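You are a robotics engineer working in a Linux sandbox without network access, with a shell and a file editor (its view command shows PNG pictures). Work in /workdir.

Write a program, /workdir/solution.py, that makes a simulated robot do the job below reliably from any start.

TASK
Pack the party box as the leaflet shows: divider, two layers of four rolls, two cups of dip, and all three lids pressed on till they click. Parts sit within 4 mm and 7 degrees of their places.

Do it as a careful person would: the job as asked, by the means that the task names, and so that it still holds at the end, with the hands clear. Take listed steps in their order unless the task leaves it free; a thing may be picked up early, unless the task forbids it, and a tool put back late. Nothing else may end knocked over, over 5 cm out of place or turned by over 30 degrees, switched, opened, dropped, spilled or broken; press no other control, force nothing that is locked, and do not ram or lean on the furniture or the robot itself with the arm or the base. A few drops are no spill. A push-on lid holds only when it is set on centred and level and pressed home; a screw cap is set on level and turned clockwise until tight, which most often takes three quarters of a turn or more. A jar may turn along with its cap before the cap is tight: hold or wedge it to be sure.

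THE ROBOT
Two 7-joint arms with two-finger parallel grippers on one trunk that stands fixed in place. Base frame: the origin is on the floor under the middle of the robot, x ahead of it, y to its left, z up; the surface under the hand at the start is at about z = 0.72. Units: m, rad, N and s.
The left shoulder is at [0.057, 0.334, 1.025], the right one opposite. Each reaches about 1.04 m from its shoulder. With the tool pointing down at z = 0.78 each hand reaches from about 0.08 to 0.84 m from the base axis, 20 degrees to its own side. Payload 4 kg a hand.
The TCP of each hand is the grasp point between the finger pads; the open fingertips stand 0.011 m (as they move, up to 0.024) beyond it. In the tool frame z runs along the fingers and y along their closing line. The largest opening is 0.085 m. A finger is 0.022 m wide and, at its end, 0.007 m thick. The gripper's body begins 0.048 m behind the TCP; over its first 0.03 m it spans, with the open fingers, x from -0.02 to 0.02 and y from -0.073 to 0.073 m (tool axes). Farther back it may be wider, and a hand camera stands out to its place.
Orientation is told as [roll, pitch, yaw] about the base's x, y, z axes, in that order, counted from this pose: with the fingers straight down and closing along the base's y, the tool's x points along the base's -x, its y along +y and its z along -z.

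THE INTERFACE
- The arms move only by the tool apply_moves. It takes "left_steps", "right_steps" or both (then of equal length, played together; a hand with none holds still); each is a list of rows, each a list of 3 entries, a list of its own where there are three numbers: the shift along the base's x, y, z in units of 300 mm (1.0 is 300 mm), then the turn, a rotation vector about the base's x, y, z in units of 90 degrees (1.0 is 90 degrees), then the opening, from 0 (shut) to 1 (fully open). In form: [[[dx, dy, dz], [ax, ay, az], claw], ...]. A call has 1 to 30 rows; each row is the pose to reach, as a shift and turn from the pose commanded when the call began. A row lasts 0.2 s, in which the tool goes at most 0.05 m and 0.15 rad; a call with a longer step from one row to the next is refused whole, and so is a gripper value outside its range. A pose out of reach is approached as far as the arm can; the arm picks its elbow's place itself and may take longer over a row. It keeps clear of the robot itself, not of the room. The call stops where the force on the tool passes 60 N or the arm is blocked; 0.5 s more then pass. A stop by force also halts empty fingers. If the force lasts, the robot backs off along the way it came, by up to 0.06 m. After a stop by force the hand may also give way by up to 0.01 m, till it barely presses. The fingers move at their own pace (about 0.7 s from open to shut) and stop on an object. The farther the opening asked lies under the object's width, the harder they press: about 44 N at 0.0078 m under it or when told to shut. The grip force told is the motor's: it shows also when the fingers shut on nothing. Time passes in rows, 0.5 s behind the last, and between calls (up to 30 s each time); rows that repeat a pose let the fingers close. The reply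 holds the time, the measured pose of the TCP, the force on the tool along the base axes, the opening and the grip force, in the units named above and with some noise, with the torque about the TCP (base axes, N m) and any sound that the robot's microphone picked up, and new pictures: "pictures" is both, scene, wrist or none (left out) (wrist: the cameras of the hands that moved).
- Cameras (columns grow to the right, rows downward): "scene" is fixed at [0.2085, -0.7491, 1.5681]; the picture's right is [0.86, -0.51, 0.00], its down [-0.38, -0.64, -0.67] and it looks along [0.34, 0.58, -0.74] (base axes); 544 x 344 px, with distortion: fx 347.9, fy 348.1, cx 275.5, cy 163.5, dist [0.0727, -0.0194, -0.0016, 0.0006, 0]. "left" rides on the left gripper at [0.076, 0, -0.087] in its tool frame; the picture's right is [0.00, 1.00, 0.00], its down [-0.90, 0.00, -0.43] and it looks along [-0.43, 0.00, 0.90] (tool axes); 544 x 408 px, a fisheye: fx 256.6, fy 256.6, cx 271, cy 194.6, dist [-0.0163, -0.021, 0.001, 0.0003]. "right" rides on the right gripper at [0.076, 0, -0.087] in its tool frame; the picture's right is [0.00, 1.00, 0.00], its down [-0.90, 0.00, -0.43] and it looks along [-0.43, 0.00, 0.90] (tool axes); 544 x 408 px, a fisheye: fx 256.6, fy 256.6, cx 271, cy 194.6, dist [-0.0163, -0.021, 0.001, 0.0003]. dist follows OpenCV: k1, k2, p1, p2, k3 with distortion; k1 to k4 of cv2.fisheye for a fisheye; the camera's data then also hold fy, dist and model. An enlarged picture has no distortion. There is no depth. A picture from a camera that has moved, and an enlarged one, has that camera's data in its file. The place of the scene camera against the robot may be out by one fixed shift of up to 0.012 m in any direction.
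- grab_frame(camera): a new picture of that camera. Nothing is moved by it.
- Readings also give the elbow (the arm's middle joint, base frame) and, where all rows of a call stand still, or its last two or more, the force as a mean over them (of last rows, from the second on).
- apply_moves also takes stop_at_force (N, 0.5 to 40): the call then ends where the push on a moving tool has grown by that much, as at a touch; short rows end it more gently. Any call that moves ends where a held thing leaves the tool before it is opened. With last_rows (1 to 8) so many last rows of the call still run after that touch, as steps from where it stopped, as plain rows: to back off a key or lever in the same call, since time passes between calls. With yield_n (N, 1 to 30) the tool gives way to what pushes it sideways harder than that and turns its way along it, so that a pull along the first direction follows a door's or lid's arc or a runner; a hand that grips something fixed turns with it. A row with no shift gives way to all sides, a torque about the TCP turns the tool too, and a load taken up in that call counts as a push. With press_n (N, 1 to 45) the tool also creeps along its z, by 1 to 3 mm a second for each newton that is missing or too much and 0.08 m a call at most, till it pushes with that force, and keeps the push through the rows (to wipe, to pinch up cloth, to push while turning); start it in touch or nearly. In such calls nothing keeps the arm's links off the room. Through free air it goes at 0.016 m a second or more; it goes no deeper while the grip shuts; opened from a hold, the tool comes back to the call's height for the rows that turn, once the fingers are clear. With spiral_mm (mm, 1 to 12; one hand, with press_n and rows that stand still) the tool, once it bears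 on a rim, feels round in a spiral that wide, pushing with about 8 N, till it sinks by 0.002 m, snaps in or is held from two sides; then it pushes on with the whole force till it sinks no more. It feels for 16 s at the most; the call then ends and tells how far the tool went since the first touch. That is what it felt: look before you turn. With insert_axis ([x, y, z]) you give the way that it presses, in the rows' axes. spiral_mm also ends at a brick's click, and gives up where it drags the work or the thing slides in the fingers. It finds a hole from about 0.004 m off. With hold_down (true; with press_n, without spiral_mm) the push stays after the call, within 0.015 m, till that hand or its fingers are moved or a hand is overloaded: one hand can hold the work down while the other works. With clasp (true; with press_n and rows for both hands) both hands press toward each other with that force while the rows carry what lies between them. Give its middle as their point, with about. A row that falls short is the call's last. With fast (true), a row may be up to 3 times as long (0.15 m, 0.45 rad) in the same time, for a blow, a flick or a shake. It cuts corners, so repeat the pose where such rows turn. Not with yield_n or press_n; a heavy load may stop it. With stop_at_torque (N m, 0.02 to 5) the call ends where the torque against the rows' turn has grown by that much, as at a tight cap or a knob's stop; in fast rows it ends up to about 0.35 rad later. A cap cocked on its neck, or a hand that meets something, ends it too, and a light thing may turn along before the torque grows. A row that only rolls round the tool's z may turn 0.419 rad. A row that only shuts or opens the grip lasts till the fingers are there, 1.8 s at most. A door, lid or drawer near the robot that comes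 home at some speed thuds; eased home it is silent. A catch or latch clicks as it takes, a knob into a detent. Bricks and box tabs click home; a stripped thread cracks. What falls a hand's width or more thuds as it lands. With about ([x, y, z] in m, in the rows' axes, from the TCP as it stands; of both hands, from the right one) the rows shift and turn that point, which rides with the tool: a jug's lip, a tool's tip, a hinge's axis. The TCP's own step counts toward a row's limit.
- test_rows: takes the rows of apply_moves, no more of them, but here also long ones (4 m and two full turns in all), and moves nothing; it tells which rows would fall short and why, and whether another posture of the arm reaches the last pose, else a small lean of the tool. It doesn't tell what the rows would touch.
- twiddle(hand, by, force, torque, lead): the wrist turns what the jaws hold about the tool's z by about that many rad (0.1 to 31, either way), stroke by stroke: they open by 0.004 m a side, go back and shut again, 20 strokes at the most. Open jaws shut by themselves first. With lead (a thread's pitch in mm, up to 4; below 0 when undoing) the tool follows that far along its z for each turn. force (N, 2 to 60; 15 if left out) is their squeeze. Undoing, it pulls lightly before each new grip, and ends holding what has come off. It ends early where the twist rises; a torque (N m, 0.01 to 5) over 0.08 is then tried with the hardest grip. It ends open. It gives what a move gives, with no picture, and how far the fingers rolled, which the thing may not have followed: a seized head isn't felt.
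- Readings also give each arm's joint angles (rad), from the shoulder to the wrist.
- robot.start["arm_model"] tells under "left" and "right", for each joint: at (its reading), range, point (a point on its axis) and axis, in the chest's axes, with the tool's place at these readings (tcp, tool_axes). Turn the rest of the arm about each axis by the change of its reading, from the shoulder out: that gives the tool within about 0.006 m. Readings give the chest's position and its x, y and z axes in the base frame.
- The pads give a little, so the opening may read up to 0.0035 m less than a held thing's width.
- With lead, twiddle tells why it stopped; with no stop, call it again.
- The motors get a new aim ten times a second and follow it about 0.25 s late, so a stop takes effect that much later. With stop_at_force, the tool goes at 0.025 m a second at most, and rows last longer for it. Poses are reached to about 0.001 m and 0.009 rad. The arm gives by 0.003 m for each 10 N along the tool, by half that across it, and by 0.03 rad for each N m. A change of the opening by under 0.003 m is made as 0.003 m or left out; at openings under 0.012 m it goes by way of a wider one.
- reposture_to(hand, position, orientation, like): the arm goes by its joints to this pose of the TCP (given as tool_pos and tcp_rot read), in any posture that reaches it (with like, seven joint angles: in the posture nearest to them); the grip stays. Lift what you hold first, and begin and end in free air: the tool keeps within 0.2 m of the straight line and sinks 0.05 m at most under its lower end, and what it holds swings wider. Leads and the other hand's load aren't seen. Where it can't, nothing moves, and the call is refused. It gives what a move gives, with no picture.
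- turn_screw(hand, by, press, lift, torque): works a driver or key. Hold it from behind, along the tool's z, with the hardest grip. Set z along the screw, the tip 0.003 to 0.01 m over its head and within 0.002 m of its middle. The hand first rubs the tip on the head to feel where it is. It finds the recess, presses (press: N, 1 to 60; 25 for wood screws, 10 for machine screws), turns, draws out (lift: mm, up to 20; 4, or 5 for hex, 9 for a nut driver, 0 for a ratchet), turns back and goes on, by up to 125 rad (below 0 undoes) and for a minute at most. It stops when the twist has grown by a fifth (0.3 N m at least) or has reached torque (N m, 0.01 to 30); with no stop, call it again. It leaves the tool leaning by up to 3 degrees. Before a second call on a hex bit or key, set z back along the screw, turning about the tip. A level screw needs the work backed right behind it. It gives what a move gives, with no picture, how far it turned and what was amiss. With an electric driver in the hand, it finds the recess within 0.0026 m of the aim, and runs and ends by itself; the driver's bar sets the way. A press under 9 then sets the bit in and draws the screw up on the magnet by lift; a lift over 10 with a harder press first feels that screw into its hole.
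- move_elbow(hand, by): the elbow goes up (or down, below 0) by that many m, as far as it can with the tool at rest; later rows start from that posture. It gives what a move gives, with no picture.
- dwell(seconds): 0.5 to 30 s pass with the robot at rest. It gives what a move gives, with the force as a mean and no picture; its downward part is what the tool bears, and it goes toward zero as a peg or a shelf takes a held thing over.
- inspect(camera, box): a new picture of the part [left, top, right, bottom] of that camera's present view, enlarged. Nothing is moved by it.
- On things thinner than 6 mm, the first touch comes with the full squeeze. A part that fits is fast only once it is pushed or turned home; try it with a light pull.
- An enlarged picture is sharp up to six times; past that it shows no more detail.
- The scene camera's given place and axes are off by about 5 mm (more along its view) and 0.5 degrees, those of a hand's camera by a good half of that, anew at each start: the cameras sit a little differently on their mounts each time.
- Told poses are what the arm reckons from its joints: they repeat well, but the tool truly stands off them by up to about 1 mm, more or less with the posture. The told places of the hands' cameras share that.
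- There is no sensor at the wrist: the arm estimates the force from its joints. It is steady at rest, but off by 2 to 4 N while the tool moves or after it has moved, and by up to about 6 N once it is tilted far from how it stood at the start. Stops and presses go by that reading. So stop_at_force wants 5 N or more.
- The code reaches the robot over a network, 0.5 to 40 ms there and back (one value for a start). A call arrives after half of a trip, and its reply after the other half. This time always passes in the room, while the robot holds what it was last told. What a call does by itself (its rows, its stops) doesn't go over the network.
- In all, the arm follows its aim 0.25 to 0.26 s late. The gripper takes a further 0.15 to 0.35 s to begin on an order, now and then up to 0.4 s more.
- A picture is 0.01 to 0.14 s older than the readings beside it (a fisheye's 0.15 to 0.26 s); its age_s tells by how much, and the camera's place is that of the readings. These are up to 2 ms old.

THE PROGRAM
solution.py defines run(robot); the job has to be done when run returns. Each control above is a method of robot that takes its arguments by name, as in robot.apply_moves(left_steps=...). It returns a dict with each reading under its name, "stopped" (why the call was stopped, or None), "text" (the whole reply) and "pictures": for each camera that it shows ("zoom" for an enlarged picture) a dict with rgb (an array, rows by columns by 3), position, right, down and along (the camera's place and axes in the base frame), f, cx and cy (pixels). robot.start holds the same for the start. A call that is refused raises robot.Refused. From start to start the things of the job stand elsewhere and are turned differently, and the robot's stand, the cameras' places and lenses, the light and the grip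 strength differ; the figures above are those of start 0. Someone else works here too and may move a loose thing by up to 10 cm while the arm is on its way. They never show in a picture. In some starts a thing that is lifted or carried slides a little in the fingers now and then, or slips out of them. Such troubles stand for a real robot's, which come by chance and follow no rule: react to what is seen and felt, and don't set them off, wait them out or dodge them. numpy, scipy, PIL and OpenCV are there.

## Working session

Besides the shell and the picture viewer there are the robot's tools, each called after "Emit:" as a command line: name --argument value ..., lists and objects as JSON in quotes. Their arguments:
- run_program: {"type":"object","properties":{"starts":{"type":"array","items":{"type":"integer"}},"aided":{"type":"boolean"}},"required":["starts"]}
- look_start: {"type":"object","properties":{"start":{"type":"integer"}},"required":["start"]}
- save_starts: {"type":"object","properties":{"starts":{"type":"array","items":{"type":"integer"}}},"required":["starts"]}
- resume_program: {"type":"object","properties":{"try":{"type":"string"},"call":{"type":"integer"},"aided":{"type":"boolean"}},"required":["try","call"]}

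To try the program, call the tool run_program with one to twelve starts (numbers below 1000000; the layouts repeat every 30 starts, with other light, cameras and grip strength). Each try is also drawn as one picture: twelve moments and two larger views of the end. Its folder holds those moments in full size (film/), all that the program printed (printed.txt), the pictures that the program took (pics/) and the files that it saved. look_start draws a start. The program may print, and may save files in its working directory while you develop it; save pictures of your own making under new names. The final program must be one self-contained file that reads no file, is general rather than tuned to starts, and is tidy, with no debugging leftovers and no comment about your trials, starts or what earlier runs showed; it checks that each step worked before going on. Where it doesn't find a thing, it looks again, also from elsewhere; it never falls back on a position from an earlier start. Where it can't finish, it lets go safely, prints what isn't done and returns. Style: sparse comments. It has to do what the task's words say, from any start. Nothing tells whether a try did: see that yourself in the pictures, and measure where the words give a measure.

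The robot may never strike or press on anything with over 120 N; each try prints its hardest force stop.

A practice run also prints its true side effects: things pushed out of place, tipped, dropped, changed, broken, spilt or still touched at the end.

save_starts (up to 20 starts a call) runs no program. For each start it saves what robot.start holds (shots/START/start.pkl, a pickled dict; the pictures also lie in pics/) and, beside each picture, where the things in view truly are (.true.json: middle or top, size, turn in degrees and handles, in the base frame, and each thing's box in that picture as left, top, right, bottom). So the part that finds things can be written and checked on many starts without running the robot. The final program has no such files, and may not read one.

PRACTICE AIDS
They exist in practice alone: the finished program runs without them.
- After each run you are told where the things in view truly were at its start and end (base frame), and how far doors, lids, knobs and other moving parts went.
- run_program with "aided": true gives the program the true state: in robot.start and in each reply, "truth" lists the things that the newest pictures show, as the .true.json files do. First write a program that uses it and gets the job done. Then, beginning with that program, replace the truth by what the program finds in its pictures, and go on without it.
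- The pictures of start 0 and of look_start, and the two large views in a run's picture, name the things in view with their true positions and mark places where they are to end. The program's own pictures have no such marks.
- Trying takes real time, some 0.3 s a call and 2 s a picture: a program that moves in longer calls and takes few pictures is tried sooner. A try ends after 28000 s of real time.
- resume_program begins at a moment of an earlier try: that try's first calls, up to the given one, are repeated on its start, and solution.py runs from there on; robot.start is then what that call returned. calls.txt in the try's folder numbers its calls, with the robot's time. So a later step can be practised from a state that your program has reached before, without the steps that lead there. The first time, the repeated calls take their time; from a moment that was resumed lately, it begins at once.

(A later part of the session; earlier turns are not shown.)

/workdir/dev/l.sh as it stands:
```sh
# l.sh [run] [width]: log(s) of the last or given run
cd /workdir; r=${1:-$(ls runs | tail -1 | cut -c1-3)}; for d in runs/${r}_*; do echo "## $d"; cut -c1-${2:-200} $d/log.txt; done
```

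```bash
cd /workdir; sed -n 1,330p dev/src/4job.py
```

```text
LINER_AT = 35 * MM
FLUTES = (-46.5 * MM, -15.5 * MM, 15.5 * MM, 46.5 * MM)
CUPS_AT = (-68.5 * MM, 29.7 * MM)
SEATED = 4.2 * MM


def around(point, radius):
    return point + radius * np.array([X, -X, Y, -Y])


def resting(shape, at, yaw=0.0):
    return Pose(level(at, FLOOR + shape.height), yaw)


class Packer:
    def __init__(self, robot):
        self.arms = Arm(robot, 'right'), Arm(robot, 'left')
        self.box, self.rim = None, Box
        self.overview, self.sightings = [], {}

    # Finding things

    def use(self, arm):
        if arm is not self.arm:
            self.arm.park()
            self.arm = arm

    def spot(self, u, v, z, turn=0.0):
        """A place in the box, with a yaw that suits the hand."""
        return Pose(level(self.box([u, v, 0]), z), handy(self.box.yaw + turn))

    def middle(self):
        return self.box.at if self.box else np.array([0.47, -0.2, TABLE])

    def is_loose(self, shape, pose):
        return shape is Box or (np.abs(self.box.local(pose.at)[:2]) > (0.11, 0.07)).any()

    def survey(self, points):
        self.sightings = {}
        self.overview = [(self.arm.look(level(p, TABLE), 0.44, ahead=0.09, tilt=15 * DEG), p) for p in points]

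    def sighted(self, shape):
        if shape not in self.sightings:
            self.sightings[shape] = kept = []
            for view, point in self.overview:
                for pose in detect(view, shape, resting(shape, point).at, 0.3, 16):
                    if self.is_loose(shape, pose) and all(apart(pose.at, other.at) > shape.spacing for other in kept):
                        kept.append(pose)
            kept.sort(key=lambda pose: -pose.score)
            kept[:] = [pose for pose in kept if pose.score > kept[0].score - 0.2]
            log('sighted', shape.name, len(kept), kept)
        return self.sightings[shape]

    def facing(self, shape, pose):
        """The hand's yaw and lead for a look. A box lid in the hand is held so that it frames the box."""
        if self.arm.load is BoxLid:
            return handy(pose.yaw), CAMERA[0]
        return handy(pose.yaw + np.pi / 2) if shape in (Box, BoxLid) else np.pi, 0.03

    def examine(self, shape, guess):
        """Looks closely at a thing and follows it if it was moved. Gives its pose and the picture."""
        height = 0.19
        for _ in range(5):
            view = self.arm.look(guess.at, height, *self.facing(shape, guess))
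            pose = fit([view], shape, guess, shape.free, (6, 3, 1.5, 1))
            if not shape.is_at(view, pose) or pose.score < 0.85:
                found = detect(view, shape, guess.at, 0.17)
                found = [p for p in found if self.is_loose(shape, p) or not self.is_loose(shape, guess)]
                found = [p for p in found if p.score > found[0].score - 0.25]
                log('search', shape.name, height, pose, found)
                pose = min(found, key=lambda p: apart(p.at, guess.at), default=None)
            if pose is None:
                if height > 0.2:
                    break
                height = 0.34
                continue
            pose = Pose(pose.at, guess.yaw + wrap(pose.yaw - guess.yaw), score=pose.score)
            if height < 0.2 and apart(pose.at, guess.at) < 30 * MM:
                return pose, view
            guess, height = pose, 0.19
        return None, None

    def find(self, shape, choose=lambda sightings: sightings[0]):
        sweeps = ([(0, 0)] if shape is Box else [(0, -0.28), (0, 0.3)], [(0.1, -0.4), (0.1, 0), (0.1, 0.4)],
                  [(-0.12, 0.4), (-0.12, 0), (-0.12, -0.4)], None)
        for sweep in sweeps:
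            while self.sighted(shape):
                guess = choose(self.sighted(shape))
                self.sighted(shape).remove(guess)
                pose, view = self.examine(shape, guess)
                if pose:
                    return pose, view
            if sweep:
                self.survey([self.middle() + (x, y, 0) for x, y in sweep])
        raise Trouble(f'no {shape.name} to be found')

    def see_box(self):
        pose, view = self.examine(Box, self.box)
        if pose is None:
            self.overview, self.sightings = [], {}
            pose, view = self.find(Box)
        log('box', pose, apart(pose.at, self.box.at) / MM) if apart(pose.at, self.box.at) > 3 * MM else None
        guess = Pose(level(pose.at, RIM), self.box.yaw + wrap(pose.yaw - self.box.yaw))
        self.box = fit([view], Box, guess, 'xya', (1.5, 1))
        return view

    def calibrate(self, arm):
        """Finds the box and, from seeing it in several ways, how the camera sits on the hand."""
        self.use(arm)
        self.sightings = {Box: [self.box] if self.box else []}
        for x, y in ((0, 0), (0.1, 0.1), (0, 0), (0, -0.25), (0, 0.3), (-0.1, 0), (0, 0)):
            for guess in self.sighted(Box)[:1]:
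                views = [arm.look(guess.at, height, yaw * DEG, side=side) for yaw, height, side in
                         ((180, 0.3, 0), (110, 0.22, 0), (180, 0.2, 0.1), (180, 0.2, -0.1), (250, 0.22, 0), (180, 0.16, 0))]
                box = fit(views, Box, Pose(level(guess.at, RIM), guess.yaw), 'xya', (7, 5, 3, 1.5, 0.8), arm.mount)
                scores = [fit([view], Box, box, 'z', (1,)).score for view in views]
                log('mount', arm.side, np.round(arm.mount[:3] / MM, 1), np.round(arm.mount[3:] / DEG, 2), box, np.round(scores, 2))
                if min(scores) > 0.6:
                    ways = [Pose(box.at, box.yaw + turn) for turn in (0, np.pi)]
                    log('ribs', [[round(Box.ribbed(view, way)) for view in views] for way in ways])
                    self.box = max(ways, key=lambda way: sum(Box.ribbed(view, way) for view in views))
                    return
                arm.mount[:] = 0
            self.survey([self.middle() + (x, y, 0)])
        raise Trouble('the box cannot be seen clearly')

    def prepare(self):
        right, left = self.arms
        left.posture(*PARKS['left'])
        right.posture(np.array([0.42, -0.25, 1.06]), turned(np.pi))
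        self.calibrate(right)
        self.calibrate(left)
        self.use(right)
        self.overview, self.sightings = [], {}

    def still_there(self, view):
        box = fit([view], self.rim, self.box, 'xya', (2.5, 1.2, 0.8))
        log('  box', np.round(self.box.local(box.at)[:2] / MM, 2), round((box.yaw - self.box.yaw) / DEG, 2), round(box.score, 2)) if box.score < 0.7 or apart(box.at, self.box.at) > MM else None
        if box.score < 0.45 or apart(box.at, self.box.at) > 2.5 * MM:
            return False
        self.box = box
        return True

    def visit(self, approach):
        """Goes to a pose by the box, anew if the box was moved meanwhile. Gives the picture from there."""
        for _ in range(4):
            view = approach()
            if self.still_there(view):
                return view
            self.see_box()
        raise Trouble('the box does not stay in its place')

    # Handling things

    def roomy_yaw(self, shape, pose, view):
        """The way to take a round thing for which the fingers come down on the plainest ground."""
        spots = np.array([(x * MM, s * (shape.radius + y * MM), -shape.depth)
                          for s in (-1, 1) for x in range(-12, 13, 3) for y in range(4, 19, 2)])

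        def cost(yaw):
            way = Pose(pose.at, yaw)
            tones = np.log(view.sample(view.rgb.sum(-1), way(spots)) + 30).reshape(2, -1)
            return np.ptp(tones, axis=1).sum() + 10 * abs(self.arm.pitch([way])) + 0.1 * abs(yaw - np.pi)
        return min(np.arange(90, 271, 15) * DEG, key=cost)

    def fetch(self, shape, goal):
        """Finds a part, with the arm that best reaches both it and its goal."""
        def choose(sightings):
            def effort(choice):
                arm, pose = choice
                strain = arm.strain([p.moved(0.03 * Z) for p in (pose, goal)], margin=0.02)
                return strain + 0.005 * (arm is not self.arm) + 0.01 * apart(pose.at, goal.at) - 0.1 * pose.score
            arm, pose = min(((arm, pose) for arm in self.arms for pose in sightings), key=effort)
            self.use(arm)
            return pose
        return self.find(shape, choose)

    def pick(self, shape, pose, first, goal):
        """Picks up a part that was seen in the `first` picture."""
        arm = self.arm
        pose = Pose(pose.at, handy(pose.yaw) if 'a' in shape.free else self.roomy_yaw(shape, pose, first))
        pitch = Rot.from_rotvec(arm.pitch([pose.moved(0.03 * Z), goal.moved(0.04 * Z)]) * Y)
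        arm.source, arm.opening = pose, shape.openings[0] * MM

        def hand():
            r = pose.rot * pitch
            return pose.at - shape.depth * Z + r.apply(Z) * tips(shape.width), r

        p, r = hand()
        arm.travel(p + (shape.depth + 25 * MM) * Z, r, hold=3)
        view = arm.view()
        top = fit([first, view], shape, pose, shape.free + 'z', (4, 2, 1.2)).at[2]
        log('  top', round((top - FLOOR - shape.height) / MM, 1))
        top = min((FLOOR + shape.height, TABLE + shape.height, top), key=lambda z: abs(z - top) + 3 * MM * (z == top))
        near = fit([view], shape, Pose(level(pose.at, top), pose.yaw), shape.free, (3, 1.5, 1))
        log('near', shape.name, near, np.round((near.at - pose.at) / MM, 1), 'pitch', round(pitch.as_rotvec()[1] / DEG))
        if not shape.is_at(view, near) or apart(near.at, pose.at) > 4 * MM:
            raise Slip
        arm.source = pose = near
        p, r = hand()
        arm.go(p + (shape.depth + 10 * MM) * Z, r)
        if arm.go(p, r, step=0.005, stop_at_force=7) and arm.pos[2] > p[2] + 2 * MM:
            raise Slip
        arm.settle(p, r, 0.8 * MM)
        for _ in range(5):
            for opening in shape.openings[1:]:
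                arm.grip(opening * MM)
            log('grip', arm.width, arm.squeeze)
            if arm.width < shape.width + 0.45 * MM or arm.squeeze > 5:
                break
        if abs(arm.width - shape.width) > max(2 * MM, 0.04 * shape.width):
            raise Slip
        arm.load = shape
        arm.hold(pose if shape.width > 15 * MM else Pose.of(pose.at, arm.rot * pitch.inv()))
        self.rise()

    def regard(self, view, zoom=False):
        """Measures how the load sits in the hand."""
        arm, expected = self.arm, self.arm.carried()
        shape = IN_HAND.get(arm.load, arm.load)
        pose = max((fit([view], shape, expected, shape.loose, reaches) for reaches in ((1, 0.6), (3, 2, 1.2, 0.8))),
                   key=lambda p: p.score)
        if pose.score < 0.75:
            starts = [Pose(expected([x, 0, z]), expected.yaw, expected.lean + expected.rot.apply(Y) * pitch)
                      for x in (-6 * MM, 0, 6 * MM) for z in (0, -4 * MM) for pitch in (-8 * DEG, 0, 8 * DEG)]
            poses = [fit([view], shape, start, shape.loose, (4, 2, 1.2, 0.8)) for start in starts]
            pose = max([pose] + poses, key=lambda p: p.score - 10 * np.linalg.norm(p.at - expected.at))
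        if pose.score < 0.45:
            log('not in hand', pose)
            raise Slip
        if zoom:
            view = arm.zoom(view, around(pose.at - shape.height / 2 * Z, shape.size + 6 * MM))
            pose = fit([view], shape, pose, shape.loose, (1, 0.6, 0.4))
        log('held', shape.name, np.round(expected.local(pose.at) / MM, 1), np.round((expected.rot.inv() * pose.rot).as_rotvec() / DEG, 1), round(pose.score, 2)) if pose.score < 0.75 or np.linalg.norm(expected.local(pose.at)) > 1.5 * MM else None
        arm.hold(pose)
        return view

    def hover(self, goal, z, turn=0.0):
        """The load over its goal, with its bottom at this height."""
        return Pose(level(goal.at, z + self.arm.load.height), goal.yaw + turn)

    def over(self, goal, z):
        """The load over its goal, with the fingertips at this height."""
        p, r = self.arm.hand_for(goal)
        lowest = min((p + r.apply([x, 0, -tips(self.arm.width)]))[2] for x in (-11 * MM, 11 * MM))
        return goal.moved((z - lowest) * Z)

    def bring(self, aim, gap=5 * MM):
        """Carries the load over its place, a gap above the rim."""
        def approach():
            arm.travel(*arm.hand_for(self.hover(aim(), RIM + gap)), hold=3)
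            return arm.view()

        arm = self.arm
        self.regard(self.see_box())
        return self.visit(approach)

    def home_in(self, goal, within):
        arm = self.arm
        p, r = arm.hand_for(goal)
        arm.settle(p, r, within, r.inv().apply(goal.at - arm.load.height * Z - p))

    def lower(self, goal, within=2.5 * MM):
        """Lowers the load until it stands on something. Tells whether that is at its goal."""
        arm = self.arm
        arm.shift((goal.at[2] - 1.5 * MM - arm.carried().at[2]) * Z, step=0.003, stop_at_force=8)
        log('lowered', round((arm.carried().at[2] - goal.at[2]) / MM, 1), arm.read('wrist_force'), bool(arm.reply['stopped']))
        return arm.carried().at[2] < goal.at[2] + within

    def rise(self):
        self.arm.go(level(self.arm.pos, self.arm.clear()), step=0.02)

    def release(self, opening):
        self.arm.let_go(opening)
        self.rise()

    def poise(self, point, yaw):
        """Holds the shut fingertips just over a point in the box. Tells whether the box has stayed."""
        arm = self.arm
        arm.opening = 0.0
        r = turned(yaw)
        r = r * Rot.from_rotvec(arm.pitch([Pose(point + tips(0) * Z, yaw)]) * Y)
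        p = point + r.apply(Z) * tips(0) + abs(r.apply(X)[2]) * 11 * MM * Z
        arm.travel(p + 25 * MM * Z, r, hold=3)
        if not self.still_there(arm.view()):
            return False
        arm.go(p + 4 * MM * Z, r, step=0.01, stop_at_force=8)
        if not arm.reply['stopped']:
            arm.settle(p + 4 * MM * Z, r, 0.7 * MM)
        return True

    def nudge(self, point, way, yaw=None, depth=4 * MM):
        """Slides a thing by a light touch on its top."""
        arm = self.arm
        if self.poise(point, handy(np.arctan2(way[1], way[0]) + np.pi / 2) if yaw is None else yaw):
            stopped = arm.shift(-(4 * MM + depth) * Z, step=0.0006, stop_at_force=6)
            log('  nudge', np.round(self.box.rot.inv().apply(way)[:2] / MM, 1), 'touch', round((arm.pos[2] - tips(0) - point[2]) / MM, 1), bool(stopped), arm.read('wrist_force'))
            arm.shift(way, step=0.0008)
        self.rise()

    def push(self, point, yaw):
        """Presses on a lid until it clicks, or as hard as any lid could need."""
        arm, clicks = self.arm, self.arm.clicks
        if self.poise(point, yaw):
            lowest = arm.pos[2] - 12 * MM
            while arm.clicks == clicks and arm.read('wrist_force')[2] < 51 and arm.pos[2] > lowest:
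                if arm.shift(-2.5 * MM * Z, step=0.0013, hold=1):
                    break
            log('  push', round((arm.pos[2] - lowest) / MM - 8, 1), arm.read('wrist_force'), arm.clicks > clicks)
        self.rise()

    def attempt(self, shape, aim, place, secure):
        """Takes a part, places it and makes sure of it; again if it was moved away, slipped or went astray."""
        astray = None
        for _ in range(7):
            try:
                pose, view = astray or self.fetch(shape, aim())
                self.pick(shape, pose, view, aim())
                place()
            except Slip:
                arm = self.arm
                log('SLIP', shape.name, arm.pos, bool(arm.load))
                last = arm.carried() if arm.load else arm.source
                self.release(max(arm.opening, shape.openings[1] * MM))
                if self.is_loose(shape, last):
                    astray, self.sightings[shape] = None, [resting(shape, last.at, last.yaw)]
                    continue
```

```bash
cd /workdir; sed -n 331,620p dev/src/4job.py; cat /tmp/head.py; cat /tmp/exp.py
```

```text
            astray = secure()
            if not astray:
                return
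        raise Trouble(f'the {shape.name} could not be put in its place')

    def check(self, shape, aim, free):
        """Where a placed part is, how far that is from its place, and the picture."""
        view = self.see_box()
        goal = aim()
        starts = [goal.moved(goal.rot.apply(X) * x * MM) for x in (0, -8, 8)]
        pose = max((fit([view], shape, start, free, (4, 2.5, 1.5, 1)) for start in starts), key=lambda p: p.score)
        log('CHECK', shape.name, np.round(self.box.local(pose.at) / MM, 1), np.round((goal.rot.inv() * pose.rot).as_rotvec() / DEG, 1), round(pose.score, 2))
        if pose.score < 0.5:
            raise Trouble(f'the {shape.name} is not to be seen in its place')
        return pose, goal.at - pose.at, view

    def stray(self, shape, aim, free):
        """A part that does not sit in its place, with the picture of it."""
        pose, miss, view = self.check(shape, aim, free)
        if np.hypot(*miss[:2]) > 3.2 * MM or abs(miss[2]) > 3.2 * MM or pose.tilt > 3 * DEG:
            return pose, view
        return None

    def put_back(self):
        """Sets the load down where it was taken."""
        arm = self.arm
        try:
            if arm.load:
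                opening = arm.load.openings[0] * MM
                arm.travel(*arm.hand_for(arm.source.moved(20 * MM * Z)))
                self.home_in(arm.source.moved(20 * MM * Z), 0.5 * MM)
                self.lower(arm.source.moved(1.5 * MM * Z))
                self.release(opening)
        except Slip:
            self.release(arm.opening + 8 * MM)

    # The leaflet's steps

    def divider(self):
        def aim():
            return self.spot(Box.slot, 0, FLOOR + Divider.height, np.pi / 2)

        def enter():
            """Turned a little it passes the rim easily, and it centres the box as it is straightened."""
            arm, low = self.arm, RIM + Box.ribs + 7 * MM
            self.regard(self.bring(aim, 8 * MM))
            arm.go(*arm.hand_for(self.hover(aim(), RIM + 8 * MM, 20 * DEG)))
            if not self.lower(self.hover(aim(), low + 1.5 * MM, 20 * DEG)):
                return False
            arm.go(*arm.hand_for(self.hover(aim(), low)))
            for near, far in np.array([(0, 0), (0, 0), (0, 0.5), (0, -0.5), (0.4, 0.4), (-0.4, -0.4)]) * MM:
                arm.wait(2)
                view = arm.view()
                if not self.still_there(view) or not self.still_there(self.regard(view, zoom=True)):
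                    break
                goal = aim()
                goal = Pose(goal([goal.local(arm.carried().at)[0], (near + far) / 2, 0]), goal.yaw + (far - near) / 0.118)
                self.home_in(self.hover(goal, low), 0.25 * MM)
                stopped = arm.shift(-13 * MM * Z, step=0.0012, stop_at_force=6)
                log('  try', near / MM, far / MM, round(arm.carried().at[2]*1e3-54, 1), 'STOP' if stopped else 'in')
                if not stopped and self.lower(goal, 12 * MM):
                    return True
                arm.shift((low + Divider.height - arm.carried().at[2]) * Z)
            return False

        def slide_in():
            for _ in range(4):
                if enter():
                    return self.release(15 * MM)
                self.rise()
            raise Trouble('the divider does not go in')

        self.attempt(Divider, aim, slide_in, lambda: self.stray(Divider, aim, 'xya'))

    def liner(self, layer):
        def aim():
            return self.spot(LINER_AT, 0, FLOOR + layer * Liner.height, np.pi / 2)

        def set_in():
            for _ in range(5):
                self.regard(self.bring(aim))
                self.home_in(self.hover(aim(), RIM + 3 * MM), 0.5 * MM)
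                if self.lower(aim(), 3.5 * MM):
                    return self.release(15 * MM)
                self.rise()
            raise Trouble('the liner does not go in')

        self.attempt(Liner, aim, set_in, lambda: self.stray(Liner, aim, 'xyzarp'))

    def roll(self, layer, flute):
        top = FLOOR + layer * Liner.height

        def aim():
            return self.spot(LINER_AT + flute, 0, top - 14 * MM, np.pi / 2)

        def lay():
            """The fingers do not fit in a flute, and they need room from the divider and the wall."""
            arm = self.arm
            self.regard(self.bring(aim))
            room = (26 if layer == 1 else 21) * MM
            u = np.clip(LINER_AT + flute, Box.slot + 1.5 * MM + room, 100.5 * MM - room)
            goal = self.over(self.spot(u, 0, top, np.pi / 2), top + (1 + layer * 0.7) * MM)
            self.home_in(Pose(level(goal.at, arm.carried().at[2]), goal.yaw), 0.6 * MM)
            arm.go(*arm.hand_for(goal), step=0.005, stop_at_force=7)
            self.release(24 * MM)

        def straighten():
            for _ in range(6):
                pose, miss, _ = self.check(Roll, aim, 'xya')
                if np.linalg.norm(miss) < 3 * MM and abs(pose.yaw - aim().yaw) < 5.5 * DEG:
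                    return
                riding = np.linalg.norm(miss) > 7.5 * MM
                self.nudge(pose.at + (Roll.height + 4 * MM * riding) * Z, miss, aim().yaw, 2.5 * MM)
            raise Trouble('a roll does not lie in its flute')

        self.attempt(Roll, aim, lay, straighten)

    def cup_spot(self, side, above=0.0):
        return self.spot(CUPS_AT[0], side * CUPS_AT[1], FLOOR + Cup.height + above, np.pi / 2)

    def look_at_cup(self, side):
        return self.visit(lambda: self.arm.look(self.cup_spot(side).at, 0.15, self.cup_spot(side).yaw, ahead=0.0))

    def see_cup(self, side):
        view, spot = self.look_at_cup(side), self.cup_spot(side)
        cup = fit([view], Cup, spot, 'xy', (6, 3, 1.5))
        if not Cup.is_at(view, cup):
            cup = min(detect(view, Cup, spot.at, 0.035), key=lambda p: apart(p.at, spot.at), default=None)
        if cup is None:
            raise Trouble('a cup does not stand in its place')
        cup = fit([self.arm.zoom(view, around(cup.at, 0.036))], Cup, Pose(cup.at, spot.yaw), 'xy', (1.2, 0.6, 0.4))
        log('cup', np.round(self.box.local(cup.at)[:2] / MM, 2), round(cup.score, 2))
        return cup

    def see_lid(self, side):
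        view, spot = self.look_at_cup(side), self.cup_spot(side, SEATED)
        rough = max((fit([view], CupLid, spot.moved(heading(a) * 4 * MM), 'xyz', (7, 4, 2)) for a in np.arange(4) * np.pi / 2),
                    key=lambda lid: lid.score - 10 * abs(lid.at[2] - spot.at[2]))
        close = self.arm.zoom(view, around(spot.at, 0.044))
        starts = [Pose(level(rough.at, spot.at[2] + tilt * 25 * MM), spot.yaw, heading(a) * tilt)
                  for tilt, count in ((0, 1), (8 * DEG, 6), (22 * DEG, 4)) for a in spot.yaw + np.arange(count) * 2 * np.pi / count]
        lids = [fit([close], CupLid, start, 'xyzrp', (3, 2, 1.2, 0.6)) for start in starts]
        lid = max(lids, key=lambda lid: lid.score and np.exp(-(lid.misses / 0.4) ** 2).mean())
        log('lid', np.round(self.box.local(lid.at) / MM + (0, 0, 22), 1), np.round(self.box.rot.inv().apply(lid.rot.apply(Z))[:2] / DEG, 1), round(lid.score, 2))
        if lid.score < 0.4:
            raise Trouble('a lid does not lie on its cup')
        return lid

    def centre(self, side, see, within):
        """Slides a cup by the inner side of its rim or lid until it is in its place."""
        for tries_left in range(5, -1, -1):
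            pose = see(side)
            miss = level(self.cup_spot(side).at - pose.at, 0)
            u, v, _ = np.abs(self.box.rot.inv().apply(miss))
            if u < 2.4 * MM and v < (within if tries_left > 1 else max(within, 2 * MM)):
                return
            if tries_left:
                self.nudge(pose.at - side * 14 * MM * self.box.rot.apply(Y), miss + 0.4 * MM * unit(miss))
        raise Trouble('a cup cannot be set in its place')

    def cup(self, side):
        def aim():
            return self.cup_spot(side)

        def stand():
            """The fingers do not fit beside it in the box, so they let go just over the rim."""
            arm = self.arm
            self.regard(self.bring(aim, 8 * MM), zoom=True)
            goal = self.over(aim(), RIM + 1.2 * MM)
            self.home_in(Pose(level(goal.at, arm.carried().at[2]), goal.yaw), 0.6 * MM)
            if not arm.go(*arm.hand_for(goal), step=0.005, stop_at_force=8):
                self.home_in(goal, 0.4 * MM)
            log('release', np.round(self.box.local(arm.carried().at - Cup.height * arm.carried().rot.apply(Z)) / MM, 1), np.round(arm.carried().lean[:2] / DEG, 1))
            self.release(55 * MM)

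        self.attempt(Cup, aim, stand, lambda: self.centre(side, self.see_cup, 1.3 * MM))

    def cup_lid(self, side):
        cup = clicks = None

        def drop():
            def approach():
                nonlocal cup, goal
                cup = self.see_cup(side)
                goal = self.over(cup, RIM + 1.5 * MM)
                arm.travel(*arm.hand_for(goal.moved(6 * MM * Z)), hold=3)
                return arm.view()

            nonlocal cup, clicks
            arm, goal = self.arm, None
            clicks = arm.clicks
            self.regard(self.see_box(), zoom=True)
            self.regard(self.visit(approach), zoom=True)
            goal = self.over(cup, RIM + 1.5 * MM)
            arm.go(*arm.hand_for(goal), step=0.004, stop_at_force=8)
            self.home_in(goal, 0.2 * MM)
            cup = self.box.local(cup.at)
            self.release(60 * MM)

        def seat():
            for _ in range(12):
                lid = self.see_lid(side)
                miss = level(self.box(cup) - lid.at, 0)
                low = level(lid.rot.apply(Z), 0)
                if lid.tilt < 2.5 * DEG and lid.at[2] < FLOOR + Cup.height + 6.5 * MM:
                    self.push(lid.at, lid.yaw)
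                    if self.arm.clicks > clicks:
                        return self.centre(side, self.see_lid, (1.3 if side < 0 else 2.4) * MM)
                elif 2.5 * DEG <= lid.tilt < 15 * DEG:
                    self.nudge(lid(11.5 * MM * lid.rot.inv().apply(unit(low))), -unit(low) * (np.linalg.norm(miss) + MM))
                else:
                    self.nudge(lid.at + 8 * MM * lid.tilt * Z, miss, depth=16 * MM * lid.tilt + 4 * MM)
            raise Trouble('a cup lid does not click')

        self.attempt(CupLid, lambda: self.cup_spot(side, SEATED), drop, seat)

    def box_lid(self):
        def aim():
            return self.spot(0, 0, RIM + BoxLid.home)

        def set_on():
            for x, y in np.array([(0, 0), (0, 0), (0, 1), (0, -1), (1, 0), (-1, 0)]) * MM:
                self.regard(self.bring(aim, 25 * MM))
                goal = self.hover(aim().moved(self.box.rot.apply([x, y, 0])), RIM + 3 * MM)
                self.arm.go(*self.arm.hand_for(goal), step=0.01)
                self.home_in(goal, 0.3 * MM)
                if self.lower(aim(), 3.5 * MM):
                    return self.release(30 * MM)
                self.rise()
            raise Trouble('the box lid does not go on')

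        def press():
            clicks = self.arm.clicks
            for _ in range(4):
                lid, view = self.examine(BoxLid, aim())
                if lid is None:
                    return self.fetch(BoxLid, aim())
                lid = fit([view], BoxLid, lid, 'xyzarp', (4, 2.5, 1.5, 1))
                log('CHECK', 'box lid', np.round(self.box.local(lid.at) / MM, 1), np.round(lid.lean / DEG, 1), round(lid.score, 2))
                if abs(lid.at[2] - aim().at[2]) > 3.5 * MM or lid.tilt > 2 * DEG:
                    break
                if self.arm.clicks > clicks:
                    return None
                self.box, self.rim = Pose(level(lid.at, RIM), self.box.yaw + wrap(lid.yaw - self.box.yaw)), ShutBox
                self.push(aim().at, aim().yaw)
                self.rim = Box
            return lid, view

        self.attempt(BoxLid, aim, set_on, press)

    def steps(self):
        yield 'finding the box', self.prepare, ()
        yield 'divider', self.divider, ()
        for layer in (1, 2):
            yield f'liner {layer}', self.liner, (layer,)
            for i, flute in enumerate(FLUTES):
                yield f'roll {i + 1} of layer {layer}', self.roll, (layer, flute)
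        for i, side in enumerate((-1, 1)):
            yield f'cup {i + 1}', self.cup, (side,)
        for i, side in enumerate((-1, 1)):
            yield f'cup lid {i + 1}', self.cup_lid, (side,)
        yield 'box lid', self.box_lid, ()


def run(robot):
    packer = Packer(robot)
    steps = list(packer.steps())
    for i, (name, step, arguments) in enumerate(steps):
        if skip(name): continue  #dev
        log('==', name, packer.arm.reply['clock'])
        try:
            step(*arguments)
        except (Trouble, robot.Refused) as trouble:
            print(f'Stopped: {trouble}. Not done:', ', '.join(step[0] for step in steps[i:]))
            break
    else:
        print('The box is packed and all three lids clicked.')
    try:
        packer.put_back()
        packer.arm.park()
    except (Trouble, robot.Refused) as trouble:
        print(f'The arm could not be drawn back: {trouble}')
def true_roll(arm):
    t = arm.robot.grab_frame(camera=arm.side)['truth']; h = Pose.of(arm.pos, arm.rot)
    t = min([x for x in t if 'roll' in x['name']], key=lambda x: np.linalg.norm(np.array(x['centre']) - h.at))
    return t
def state(arm):
    t = true_roll(arm); c = Pose.of(arm.pos, arm.rot).local(np.array(t['centre'])) / MM
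    return f"w{arm.width*1e3:.1f}/{arm.squeeze} z{c[2]:.1f} t{t['tilt']} s{t['size'][1]*1e3:.0f}"
def run(robot):
    arm = Arm(robot, 'left'); other = Arm(robot, 'right'); other.posture(*PARKS['right'])
    arm.posture(np.array([0.42, 0.2, 1.0]), turned(np.pi))
    rolls = [x for x in robot.start['truth'] if 'roll' in x['name']]
    seen = []
    for x in rolls:
        if all(apart(x['centre'], y['centre']) > 0.01 for y in seen): seen.append(x)
    home = [None]
    def nxt():
        arm.opening = 0.034
        if home[0]: arm.shift(0.04 * Z)
        if not seen: return False
        x = seen.pop(0); r = turned(handy(x['yaw'] * DEG)); p = np.array(x['centre']) + (tips(0.02) - 8.5 * MM) * Z
        arm.go(p + 0.04 * Z, r); arm.go(p, r, step=0.008); arm.settle(p, r); home[0] = p, r
        return True
    def g(w): arm.opening = w * MM; arm.wait()
    def force(n=4):
        f = []
        for i in range(n): arm.reply = robot.dwell(seconds=0.5); f.append(arm.squeeze)
        return np.mean(f)
    nxt()
def true_roll(arm):
    t = arm.robot.grab_frame(camera=arm.side)['truth']; h = Pose.of(arm.pos, arm.rot)
    t = min([x for x in t if 'roll' in x['name']], key=lambda x: np.linalg.norm(np.array(x['centre']) - h.at))
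    return t
def state(arm):
    t = true_roll(arm); c = Pose.of(arm.pos, arm.rot).local(np.array(t['centre'])) / MM
    return f"w{arm.width*1e3:.1f}/{arm.squeeze} z{c[2]:.1f} t{t['tilt']} s{t['size'][1]*1e3:.0f}"
def run(robot):
    arm = Arm(robot, 'left'); other = Arm(robot, 'right'); other.posture(*PARKS['right'])
    arm.posture(np.array([0.42, 0.2, 1.0]), turned(np.pi))
    rolls = [x for x in robot.start['truth'] if 'roll' in x['name']]
    seen = []
    for x in rolls:
        if all(apart(x['centre'], y['centre']) > 0.01 for y in seen): seen.append(x)
    home = [None]
    def nxt():
        arm.opening = 0.034
        if home[0]: arm.shift(0.04 * Z)
        if not seen: return False
        x = seen.pop(0); r = turned(handy(x['yaw'] * DEG)); p = np.array(x['centre']) + (tips(0.02) - 8.5 * MM) * Z
        arm.go(p + 0.04 * Z, r); arm.go(p, r, step=0.008); arm.settle(p, r); home[0] = p, r
        return True
    def g(w): arm.opening = w * MM; arm.wait()
    def force(n=4):
        f = []
        for i in range(n): arm.reply = robot.dwell(seconds=0.5); f.append(arm.squeeze)
        return np.mean(f)
    nxt()

    for w in (20.15, 20.15, 19.8, 19.8, 19.6, 19.6, 19.3, 19.3, 18.7, 18.7, 18.2, 18.2, 17.7):
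        g(26); g(w); w0 = arm.width; f = force(6)
        if f < 0.2 and w < 19.7: log(w, 'CRUSH', w0); nxt(); continue
        out = [state(arm)]
        arm.shift(0.012 * Z, step=0.012); out.append(state(arm))
        for i in range(4): arm.wait(8); out.append(state(arm))
        log(w, round(f, 2), round(force(6), 2), out)
        arm.go(home[0][0] + 8 * MM * Z, step=0.01); g(32); arm.go(*home[0]); arm.settle(*home[0])
```

```bash
cd /workdir; ls runs | tail -30 | tr '\n' ' '; echo; bash dev/l.sh 042 230; bash dev/l.sh 041 200 | head -40; grep -l CRUSH runs/*/log.txt; grep -h -B2 -A1 CRUSH runs/*/log.txt | cut -c1-200 | head -60
```

```text
029_start14 029_start3 030_start0 031_start0 032_start0 033_start0 034_start0 035_start0 036_start0 036_start22 036_start3 036_start7 037_start0 037_start22 037_start3 038_start3 039_start1 039_start2 039_start3 039_start4 039_start5 039_start6 039_start7 039_start8 040_start2 040_start3 040_start5 040_start6 041_start2 042_start2 
## runs/042_start2
000 20.15 0.53 0.47 ['w20.0/0.9 z-16.3 t0 s21', 'w20.4/0.8 z-17.5 t0 s21', 'w20.4/1.0 z-19.5 t1 s21', 'w20.0/0.2 z-20.5 t0 s21', 'w20.0/1.3 z-20.5 t0 s21', 'w20.0/0.5 z-20.5 t0 s21']
000 20.15 0.32 0.08 ['w20.4/0.5 z-16.3 t1 s21', 'w20.4/0.6 z-16.8 t2 s21', 'w20.4/0.1 z-18.8 t8 s21', 'w20.0/0.7 z-28.0 t4 s21', 'w20.0/0.0 z-27.9 t4 s21', 'w20.0/0.4 z-27.9 t4 s21']
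000 19.8 0.55 0.57 ['w20.4/1.0 z-15.7 t0 s21', 'w20.4/0.9 z-16.3 t0 s21', 'w20.4/0.3 z-19.2 t1 s21', 'w20.4/0.0 z-21.2 t1 s21', 'w20.4/0.7 z-21.2 t1 s21', 'w20.4/0.7 z-21.2 t1 s21']
000 19.8 0.3 0.17 ['w20.4/0.3 z-16.0 t0 s21', 'w20.4/0.2 z-16.6 t0 s21', 'w20.4/0.1 z-19.6 t1 s21', 'w20.4/0.5 z-20.6 t1 s21', 'w20.4/0.9 z-20.6 t2 s21', 'w20.4/1.5 z-21.6 t2 s21']
000 19.6 0.93 0.92 ['w19.6/1.3 z-16.1 t0 s21', 'w19.6/0.9 z-16.3 t0 s21', 'w19.6/0.5 z-17.0 t0 s21', 'w19.6/0.9 z-16.9 t0 s21', 'w19.6/1.3 z-16.9 t0 s21', 'w19.6/1.1 z-16.9 t0 s21']
000 19.6 0.82 0.95 ['w19.6/1.1 z-16.1 t0 s21', 'w19.6/1.1 z-16.4 t0 s21', 'w19.6/0.6 z-16.2 t0 s21', 'w19.6/0.6 z-17.2 t1 s21', 'w19.6/0.8 z-17.2 t1 s21', 'w19.6/0.8 z-17.2 t1 s21']
000 19.3 2.28 2.62 ['w18.4/1.6 z-15.6 t0 s21', 'w18.4/2.7 z-15.3 t0 s21', 'w18.4/2.9 z-15.9 t0 s21', 'w18.4/2.4 z-15.8 t0 s21', 'w18.4/2.4 z-15.8 t0 s21', 'w18.4/2.3 z-15.8 t0 s21']
000 19.3 0.98 0.83 ['w19.2/1.0 z-15.5 t0 s21', 'w19.2/0.9 z-15.4 t0 s21', 'w19.2/0.8 z-15.2 t0 s21', 'w19.2/1.5 z-15.2 t0 s21', 'w19.2/0.9 z-15.2 t0 s21', 'w19.2/0.8 z-15.2 t0 s21']
000 18.7 1.83 1.87 ['w18.8/2.0 z-16.0 t0 s21', 'w18.8/1.7 z-15.8 t0 s21', 'w18.8/1.2 z-16.3 t0 s21', 'w18.8/1.9 z-16.3 t0 s21', 'w18.8/1.7 z-16.3 t0 s21', 'w18.8/1.4 z-16.3 t0 s21']
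000 18.7 1.3 1.13 ['w19.2/0.9 z-15.8 t1 s21', 'w19.2/1.3 z-15.5 t1 s21', 'w19.2/1.4 z-15.5 t1 s21', 'w19.2/1.4 z-15.5 t1 s21', 'w19.2/1.1 z-15.5 t1 s21', 'w19.2/0.7 z-15.5 t1 s21']
000 18.2 1.47 1.45 ['w18.4/1.4 z-16.1 t23 s21', 'w18.4/2.0 z-15.4 t23 s21', 'w18.4/1.8 z-15.4 t23 s21', 'w18.4/1.4 z-15.4 t23 s21', 'w18.4/1.6 z-15.4 t23 s21', 'w18.4/2.3 z-15.4 t23 s21']
000 18.2 2.62 2.58 ['w18.4/2.4 z-15.7 t1 s21', 'w18.4/2.5 z-15.9 t1 s21', 'w18.0/2.5 z-16.0 t1 s21', 'w18.0/2.7 z-16.0 t1 s21', 'w18.0/2.7 z-16.0 t1 s21', 'w18.4/2.8 z-16.0 t1 s21']
000 17.7 2.9 2.95 ['w18.0/2.8 z-16.0 t0 s21', 'w18.0/3.0 z-16.5 t0 s21', 'w18.0/3.0 z-16.4 t0 s21', 'w18.0/2.9 z-16.4 t0 s21', 'w18.0/3.1 z-16.4 t0 s21', 'w18.0/2.8 z-16.4 t0 s21']
## runs/041_start2
000 {'by': -0.1, 'force': 3, 'lead': -1} ['clock: 23.6', 'fingers rolled: -0.105', 'strokes: 1'] [0.         0.0004     0.00046478] w12.8/0.0 z-16.8 t0 s21
000 ['w12.8/0.1 z-46.9 t0 s21', 'w12.8/0.1 z-46.6 t0 s21', 'w12.8/0.2 z-46.6 t0 s21', 'w12.8/0.0 z-46.6 t0 s21']
000 {'by': 0.1, 'force': 3, 'lead': -1} ['clock: 52.1', 'fingers rolled: 0.105', 'strokes: 1'] [ 0.0002     -0.0001     -0.00013522] w12.8/0.1 z-16.2 t0 s21
000 ['w12.8/0.0 z-45.3 t0 s21', 'w12.8/0.1 z-45.4 t0 s21', 'w12.8/0.1 z-45.4 t0 s21', 'w12.8/0.0 z-45.4 t0 s21']
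000 {'by': -0.1, 'force': 2, 'lead': -4} ['clock: 74.2', 'fingers rolled: -0.105', 'strokes: 1'] [-0.0001      0.0008      0.00036478] w12.8/0.1 z-16.7 t0 s21
000 ['w12.8/0.1 z-47.0 t0 s21', 'w12.8/0.0 z-46.3 t0 s21', 'w12.8/0.0 z-46.3 t0 s21', 'w12.8/0.1 z-46.3 t0 s21']
000 {'by': -0.3, 'force': 3, 'lead': -1} ['clock: 96.0', 'fingers rolled: -0.297', 'strokes: 1'] [-0.0006     -0.0006      0.00016478] w12.8/0.0 z-16.5 t1 s21
000 ['w12.8/0.0 z-47.4 t1 s21', 'w12.8/0.0 z-47.0 t1 s21', 'w12.8/0.0 z-47.0 t1 s21', 'w12.8/0.1 z-47.0 t1 s21']
000 {'by': 0.1, 'force': 3} ['clock: 118.0', 'fingers rolled: 0.105', 'strokes: 1'] [ 0.0003     -0.0001      0.00006478] w12.8/0.1 z-16.4 t0 s21
000 ['w12.8/0.1 z-47.3 t0 s21', 'w12.8/0.1 z-46.8 t0 s21', 'w12.8/0.1 z-46.8 t0 s21', 'w12.8/0.0 z-46.8 t0 s21']
runs/034_start0/log.txt
000 20.2 20.0/0.3 20.0/0.8 20.5/0.9 20.5/0.7 20.5/0.0 20.5/0.4 20.5/0.3 20.8/0.3 20.8/0.0 20.8/0.1 20.0/0.2 20.0/0.4 20.5/0.7 20.5/0.0 20.5/0.3 20.5/0.6 20.5/0.4 20.8/0.5 20.8/0.7 20.8/0.1 20.0/0.4 20
000 20 20.5/0.8 20.5/0.8 19.5/0.4 20.0/0.6 20.0/0.7 20.0/0.9 20.5/0.3 20.5/0.3 20.5/0.1 20.5/0.8 20.5/0.6 20.0/0.4 20.0/0.9 20.0/0.4 20.0/0.4 20.5/0.4 20.5/0.2 20.5/0.3 20.5/0.0 20.5/0.5 20.0/0.7 20.0
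000 19.8 20.0/0.4 19.5/0.1 CRUSH 19.5/1.0 20.0/0.9 20.0/0.8 20.0/0.5 20.5/0.2 20.5/0.3 20.5/0.4 19.5/0.2 CRUSH 20.0/1.6 20.0/0.9 20.0/0.1 20.0/1.0 20.5/0.3 20.5/0.6 20.5/0.2 19.5/0.6 20.0/0.4 20.0/0.7
000 19.6 19.5/0.8 20.0/0.4 20.0/0.2 20.0/0.7 20.0/0.6 20.5/0.1 19.5/1.0 19.5/0.9 20.0/0.7 20.0/0.6 20.0/0.4 18.5/2.8 20.5/0.6 19.5/1.0 19.5/0.5 20.0/0.6 20.0/0.3 18.5/2.8 20.5/0.3 19.5/0.9 19.5/0.4 20
000 19.4 19.5/0.9 19.2/0.0 CRUSH 19.5/0.6 19.5/1.0 16.0/25.5 CRUSH 19.5/1.1 19.5/0.8 18.5/2.3 19.2/1.0 19.5/1.7 19.5/0.4 18.5/2.1 19.5/0.4 19.5/0.9 20.0/1.0 18.0/2.3 19.2/1.0 19.5/0.9 19.5/0.8 15.2/22
```

```bash
cd /workdir; ls runs/034_start0; for r in 030 031 032 033 034 035; do echo "## $r"; cut -c1-900 runs/${r}_start0/log.txt | head -14; done
```

```text
calls.txt
film
film.png
log.txt
printed.txt
solution.py
## 030
000 left [0.5585 0.1667 0.7536] 0.0335
000 26:25.5/0.0(1.1) 22:21.5/0.1(1.2) 18.7:12.5/15.5(1.2)
000 clock: 228.5
left_tool_pos: [0.5585, 0.1666, 0.7539]
left_tcp_rot: [0.005, -0.003, -3.134]
left_wrist_force: [-0.2, 0.4, -0.7]
left_mean force: [-0.2, 0.37, -0.44]
left_torque: [-0.13, -0.08, -0.11]
left_gripper_width: 0.0125
left_gripper_force: 15.5
left_joint angles: [0.208, 0.869, -0.171, 1.562, 0.187, 0.728, -0.466]
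left_elbow: [0.375, 0.2691, 1.297]
right_tool_pos: [0.4803, -0.5004, 1.2803]
right_tcp_rot: [-0.004, 0.691, -3.142]
## 031
000 26:25.5/0.0 19.2:19.2/1.0
000 34:34.0/0.1 26:26.0/0.1 19.2:19.5/1.0
000 24:24.5/0.1 34:34.5/0.1 26:26.5/0.1 19.2:18.7/0.1
000 34:33.5/0.1 26:25.5/0.1 18.7:18.7/0.0
000 24:23.5/0.1 34:33.5/0.2 26:25.5/0.2 18.7:18.7/0.2
000 34:33.5/0.1 23:22.7/0.1 18.7:18.7/0.0
000 34:33.5/0.1 26:25.5/0.0 22:21.5/0.1 18.7:18.7/0.2
000 24:23.5/0.0 34:33.5/0.0 26:25.5/0.1 22:21.5/0.1 18.7:18.7/0.2
000 34:33.5/0.0 26:25.5/0.0 21.5:21.5/0.1 18.7:18.7/0.0
000 34:33.5/0.0 26:25.5/0.0 21:20.8/0.0 18.7:17.5/0.0
000 34:33.5/0.1 26:25.5/0.1 18.2:17.5/0.0
000 34:33.5/0.1 26:25.5/0.0 17.7:17.5/0.1
000 34:33.5/0.0 18.7:18.7/0.0
000 34:33.5/0.0 26:25.5/0.1 17.2:16.8/0.1
## 032
## 033
000 26:25.5/0.0(1.10) 22:21.5/0.1(1.20) 18.7:12.5/15.6(1.20) 18.7:18.5/0.1(0.80) 18.7:18.5/0.1(0.70)
000 next [0.5596 0.2209 0.7543]
000 34:34.5/0.1(0.70) 26:26.5/0.0(1.10) 20.5:20.8/0.3(1.20) 20.5:20.8/0.4(0.80)
000 34:33.5/0.0(0.90) 26:25.5/0.0(1.10) 20:20.0/1.0(1.20) 20:20.0/0.6(0.80)
000 34:33.5/0.0(1.10) 26:25.5/0.0(1.10) 19.6:20.0/0.5(1.20) 19.6:20.0/0.8(0.70)
000 34:34.0/0.0(1.20) 26:26.0/0.1(1.10) 19.2:19.2/1.5(1.20) 19.2:19.2/1.2(0.70)
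000 34:34.0/0.2(1.20) 26:26.0/0.0(1.10) 19.2:19.5/1.0(1.20) 19.2:19.5/0.7(0.70)
000 34:34.5/0.0(1.20) 26:26.5/0.1(0.90) 19.2:14.7/0.0(1.20) 19.2:18.7/0.0(0.50)
000 next [0.5593 0.2756 0.754 ]
000 34:34.0/0.0(0.80) 26:26.0/0.1(0.90) 19.2:19.2/0.9(1.20) 19.2:19.2/1.2(0.70)
000 34:34.0/0.1(1.20) 26:26.0/0.1(1.10) 19.2:19.5/0.8(1.20) 19.2:19.5/0.7(0.70)
000 34:34.5/0.1(1.10) 26:26.5/0.1(1.00) 18.7:18.7/1.5(1.20) 18.7:19.2/2.0(0.70)
000 34:33.5/0.0(1.10) 26:25.5/0.1(1.20) 18.7:12.5/16.1(1.20) 18.7:18.5/0.1(0.80)
000 next [0.666  0.1668 0.7541]
## 034
000 20.2 20.0/0.3 20.0/0.8 20.5/0.9 20.5/0.7 20.5/0.0 20.5/0.4 20.5/0.3 20.8/0.3 20.8/0.0 20.8/0.1 20.0/0.2 20.0/0.4 20.5/0.7 20.5/0.0 20.5/0.3 20.5/0.6 20.5/0.4 20.8/0.5 20.8/0.7 20.8/0.1 20.0/0.4 20.0/0.4 20.0/0.0 20.5/0.7 20.5/0.6
000 20 20.5/0.8 20.5/0.8 19.5/0.4 20.0/0.6 20.0/0.7 20.0/0.9 20.5/0.3 20.5/0.3 20.5/0.1 20.5/0.8 20.5/0.6 20.0/0.4 20.0/0.9 20.0/0.4 20.0/0.4 20.5/0.4 20.5/0.2 20.5/0.3 20.5/0.0 20.5/0.5 20.0/0.7 20.0/0.5 20.0/0.5 20.0/0.2 20.5/0.3 20.5/0.2 20.5/0.3 20.5/0.0 20.5/0.2 20.0/0.9 20.0/0.7 20.0/0.4 20.0/0.4 20.5/0.7 20.5/0.1 20.5/0.7 20.5/0.7 20.5/0.2 20.0/0.6 20.0/0.1
000 19.8 20.0/0.4 19.5/0.1 CRUSH 19.5/1.0 20.0/0.9 20.0/0.8 20.0/0.5 20.5/0.2 20.5/0.3 20.5/0.4 19.5/0.2 CRUSH 20.0/1.6 20.0/0.9 20.0/0.1 20.0/1.0 20.5/0.3 20.5/0.6 20.5/0.2 19.5/0.6 20.0/0.4 20.0/0.7 20.0/0.5 20.0/0.1 20.5/0.5 20.5/0.3 19.5/0.8 20.0/0.7 20.0/0.7 20.0/0.4 20.0/0.4 20.5/0.7 20.5/0.4 20.5/0.2 19.5/0.5 20.0/0.3 20.0/0.9 20.0/0.9 20.0/0.1 20.5/0.4 20.5/0.7 20.5/0.4
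000 19.6 19.5/0.8 20.0/0.4 20.0/0.2 20.0/0.7 20.0/0.6 20.5/0.1 19.5/1.0 19.5/0.9 20.0/0.7 20.0/0.6 20.0/0.4 18.5/2.8 20.5/0.6 19.5/1.0 19.5/0.5 20.0/0.6 20.0/0.3 18.5/2.8 20.5/0.3 19.5/0.9 19.5/0.4 20.0/0.5 20.0/0.0 18.5/1.6 19.5/0.9 19.5/0.6 20.0/0.4 20.0/0.7 20.0/0.6 18.5/2.6 20.0/0.5 20.5/0.7 19.5/0.9 19.5/1.0 20.0/0.3 20.0/0.9 20.0/0.8 18.5/2.1 20.5/0.7 19.5/1.2
000 19.4 19.5/0.9 19.2/0.0 CRUSH 19.5/0.6 19.5/1.0 16.0/25.5 CRUSH 19.5/1.1 19.5/0.8 18.5/2.3 19.2/1.0 19.5/1.7 19.5/0.4 18.5/2.1 19.5/0.4 19.5/0.9 20.0/1.0 18.0/2.3 19.2/1.0 19.5/0.9 19.5/0.8 15.2/22.6 CRUSH 19.5/1.1 19.5/0.1 CRUSH
## 035
016 W 19.3 0 18.7/0.1>19.2/2.4 F4.9 dz3.9 z-60 t36 0.0 | 18.7/0.1>18.7/0.1 F0.9 dz9.1 STOP z-61 t35 0.0 | 18.7/0.0>19.5/2.7 F4.9 dz2.7 z-61 t35 0.0 | 19.2/0.1>19.5/2.0 F4.6 dz3.5 z-61 t35 0.1 | 19.2/0.0>19.2/0.2 F1.8 dz1.9 z-61 t2 0.0 | 19.2/0.1>20.0/2.9 F4.5 dz2.8 z-61 t35 0.1 | 19.5/0.0>19.5/0.8 F2.2 dz1.8 z-61 t2 0.1 | 19.5/0.1>20.0/1.1 F3.3 dz1.9 z-61 t2 0.0
032 W 19.3 1.0 18.7/0.1>18.7/0.4 F2.2 dz5.9 STOP z-60 t0 0.1 | 18.7/0.1>19.2/1.4 F-1.7 dz2.9 STOP z-2 t36 0.7 | 19.2/0.0>19.2/0.6 F-0.5 dz6.9 STOP z-60 t0 0.0 | 19.2/0.0>20.0/2.8 F4.9 dz1.7 z-3 t2 1.2 | 19.5/0.1>20.0/2.4 F4.5 dz3.4 z-60 t36 0.0 | 19.5/0.1>19.5/4.5 F2.6 dz0.8 z-63 t105 0.0 LEFT | 19.2/0.1>19.2/0.0 F1.6 dz7.8 STOP z-63 t105 0.0 | 19.2/0.0>19.2/0.1 F2.1 dz7.9 STOP z-63 t105 0.2
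048 W 18.5 0 18.5/0.1>18.5/1.3 F2.5 dz5.1 STOP z-60 t36 0.1 | 18.5/0.0>18.5/0.1 F1.5 dz10.1 STOP z-61 t70 0.2 | 18.5/0.0>18.5/0.4 F2.5 dz7.8 STOP z-62 t39 0.1 | 18.5/0.1>18.7/0.2 F-0.9 dz8.3 STOP z-62 t70 0.1 | 18.7/0.1>18.7/0.8 F1.7 dz8.0 STOP z-63 t70 0.1 | 18.7/0.0>18.7/0.0 F0.6 dz6.6 STOP z-63 t70 0.1 | 18.7/0.1>19.2/1.6 F0.8 dz2.1 z-63 t70 0.1 | 18.7/0.2>19.2/1.7 F6.6 dz2.5 z-63 t70 0.1
064 D 20.1 0 >20.0/0.5 F-1.0 dz0.0 z0 t1 0.7 | >20.5/0.7 F-0.9 dz-0.4 z-1 t0 0.3 | >20.5/0.6 F-1.6 dz-0.3 z0 t4 0.9 | >20.5/0.2 F-1.2 dz-0.1 z-1 t0 0.9 | >20.5/0.4 F0.0 dz0.2 z-1 t2 0.7 | >20.5/0.2 F0.3 dz-0.1 z-2 t0 0.3 | >20.8/0.1 F-0.8 dz0.1 z-1 t0 0.3 | >20.8/0.4 F-0.5 dz0.5 z-1 t1 0.3
080 W 19.3 1.8 19.5/0.0>20.0/1.7 F6.3 dz5.0 z-60 t36 0.0 | 18.7/0.0>19.2/2.2 F2.2 dz2.7 z-6 t38 1.2 | 18.7/0.0>19.2/0.5 F2.5 dz8.6 STOP z-60 t36 0.1 | 19.2/0.1>19.2/0.6 F2.5 dz7.7 STOP z-60 t0 0.1 | 19.2/0.0>19.2/0.1 F1.7 dz9.6 STOP z-60 t0 0.1 | 19.2/0.1>19.2/0.7 F3.0 dz8.0 STOP z-60 t0 0.1 | 19.2/0.1>19.2/0.2 F1.7 dz9.5 STOP z-61 t0 0.1 | 19.2/0.0>19.2/0.4 F2.3 dz7.8 STOP z-61 t0 0.0
096 W 17.5 0 17.3/0.1>18.5/3.8 F6.3 dz3.9 z-8 t1 1.9 | 17.5/0.1>18.5/2.5 F6.1 dz4.5 z-60 t0 0.1 | 16.8/0.0>17.5/2.5 F4.5 dz3.5 z-9 t69 1.7 | 17.5/0.2>18.0/2.9 F4.0 dz3.9 z-60 t36 0.1 | 17.5/0.0>17.5/0.5 F1.0 dz5.1 STOP z-60 t36 0.1 | 17.5/0.0>17.5/0.4 F2.0 dz9.6 STOP z-60 t36 0.2 | 17.5/0.0>17.5/0.9 F2.6 dz5.4 STOP z-60 t36 0.1 | 17.5/0.0>18.5/2.1 F3.4 dz3.7 z-60 t71 0.1
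```

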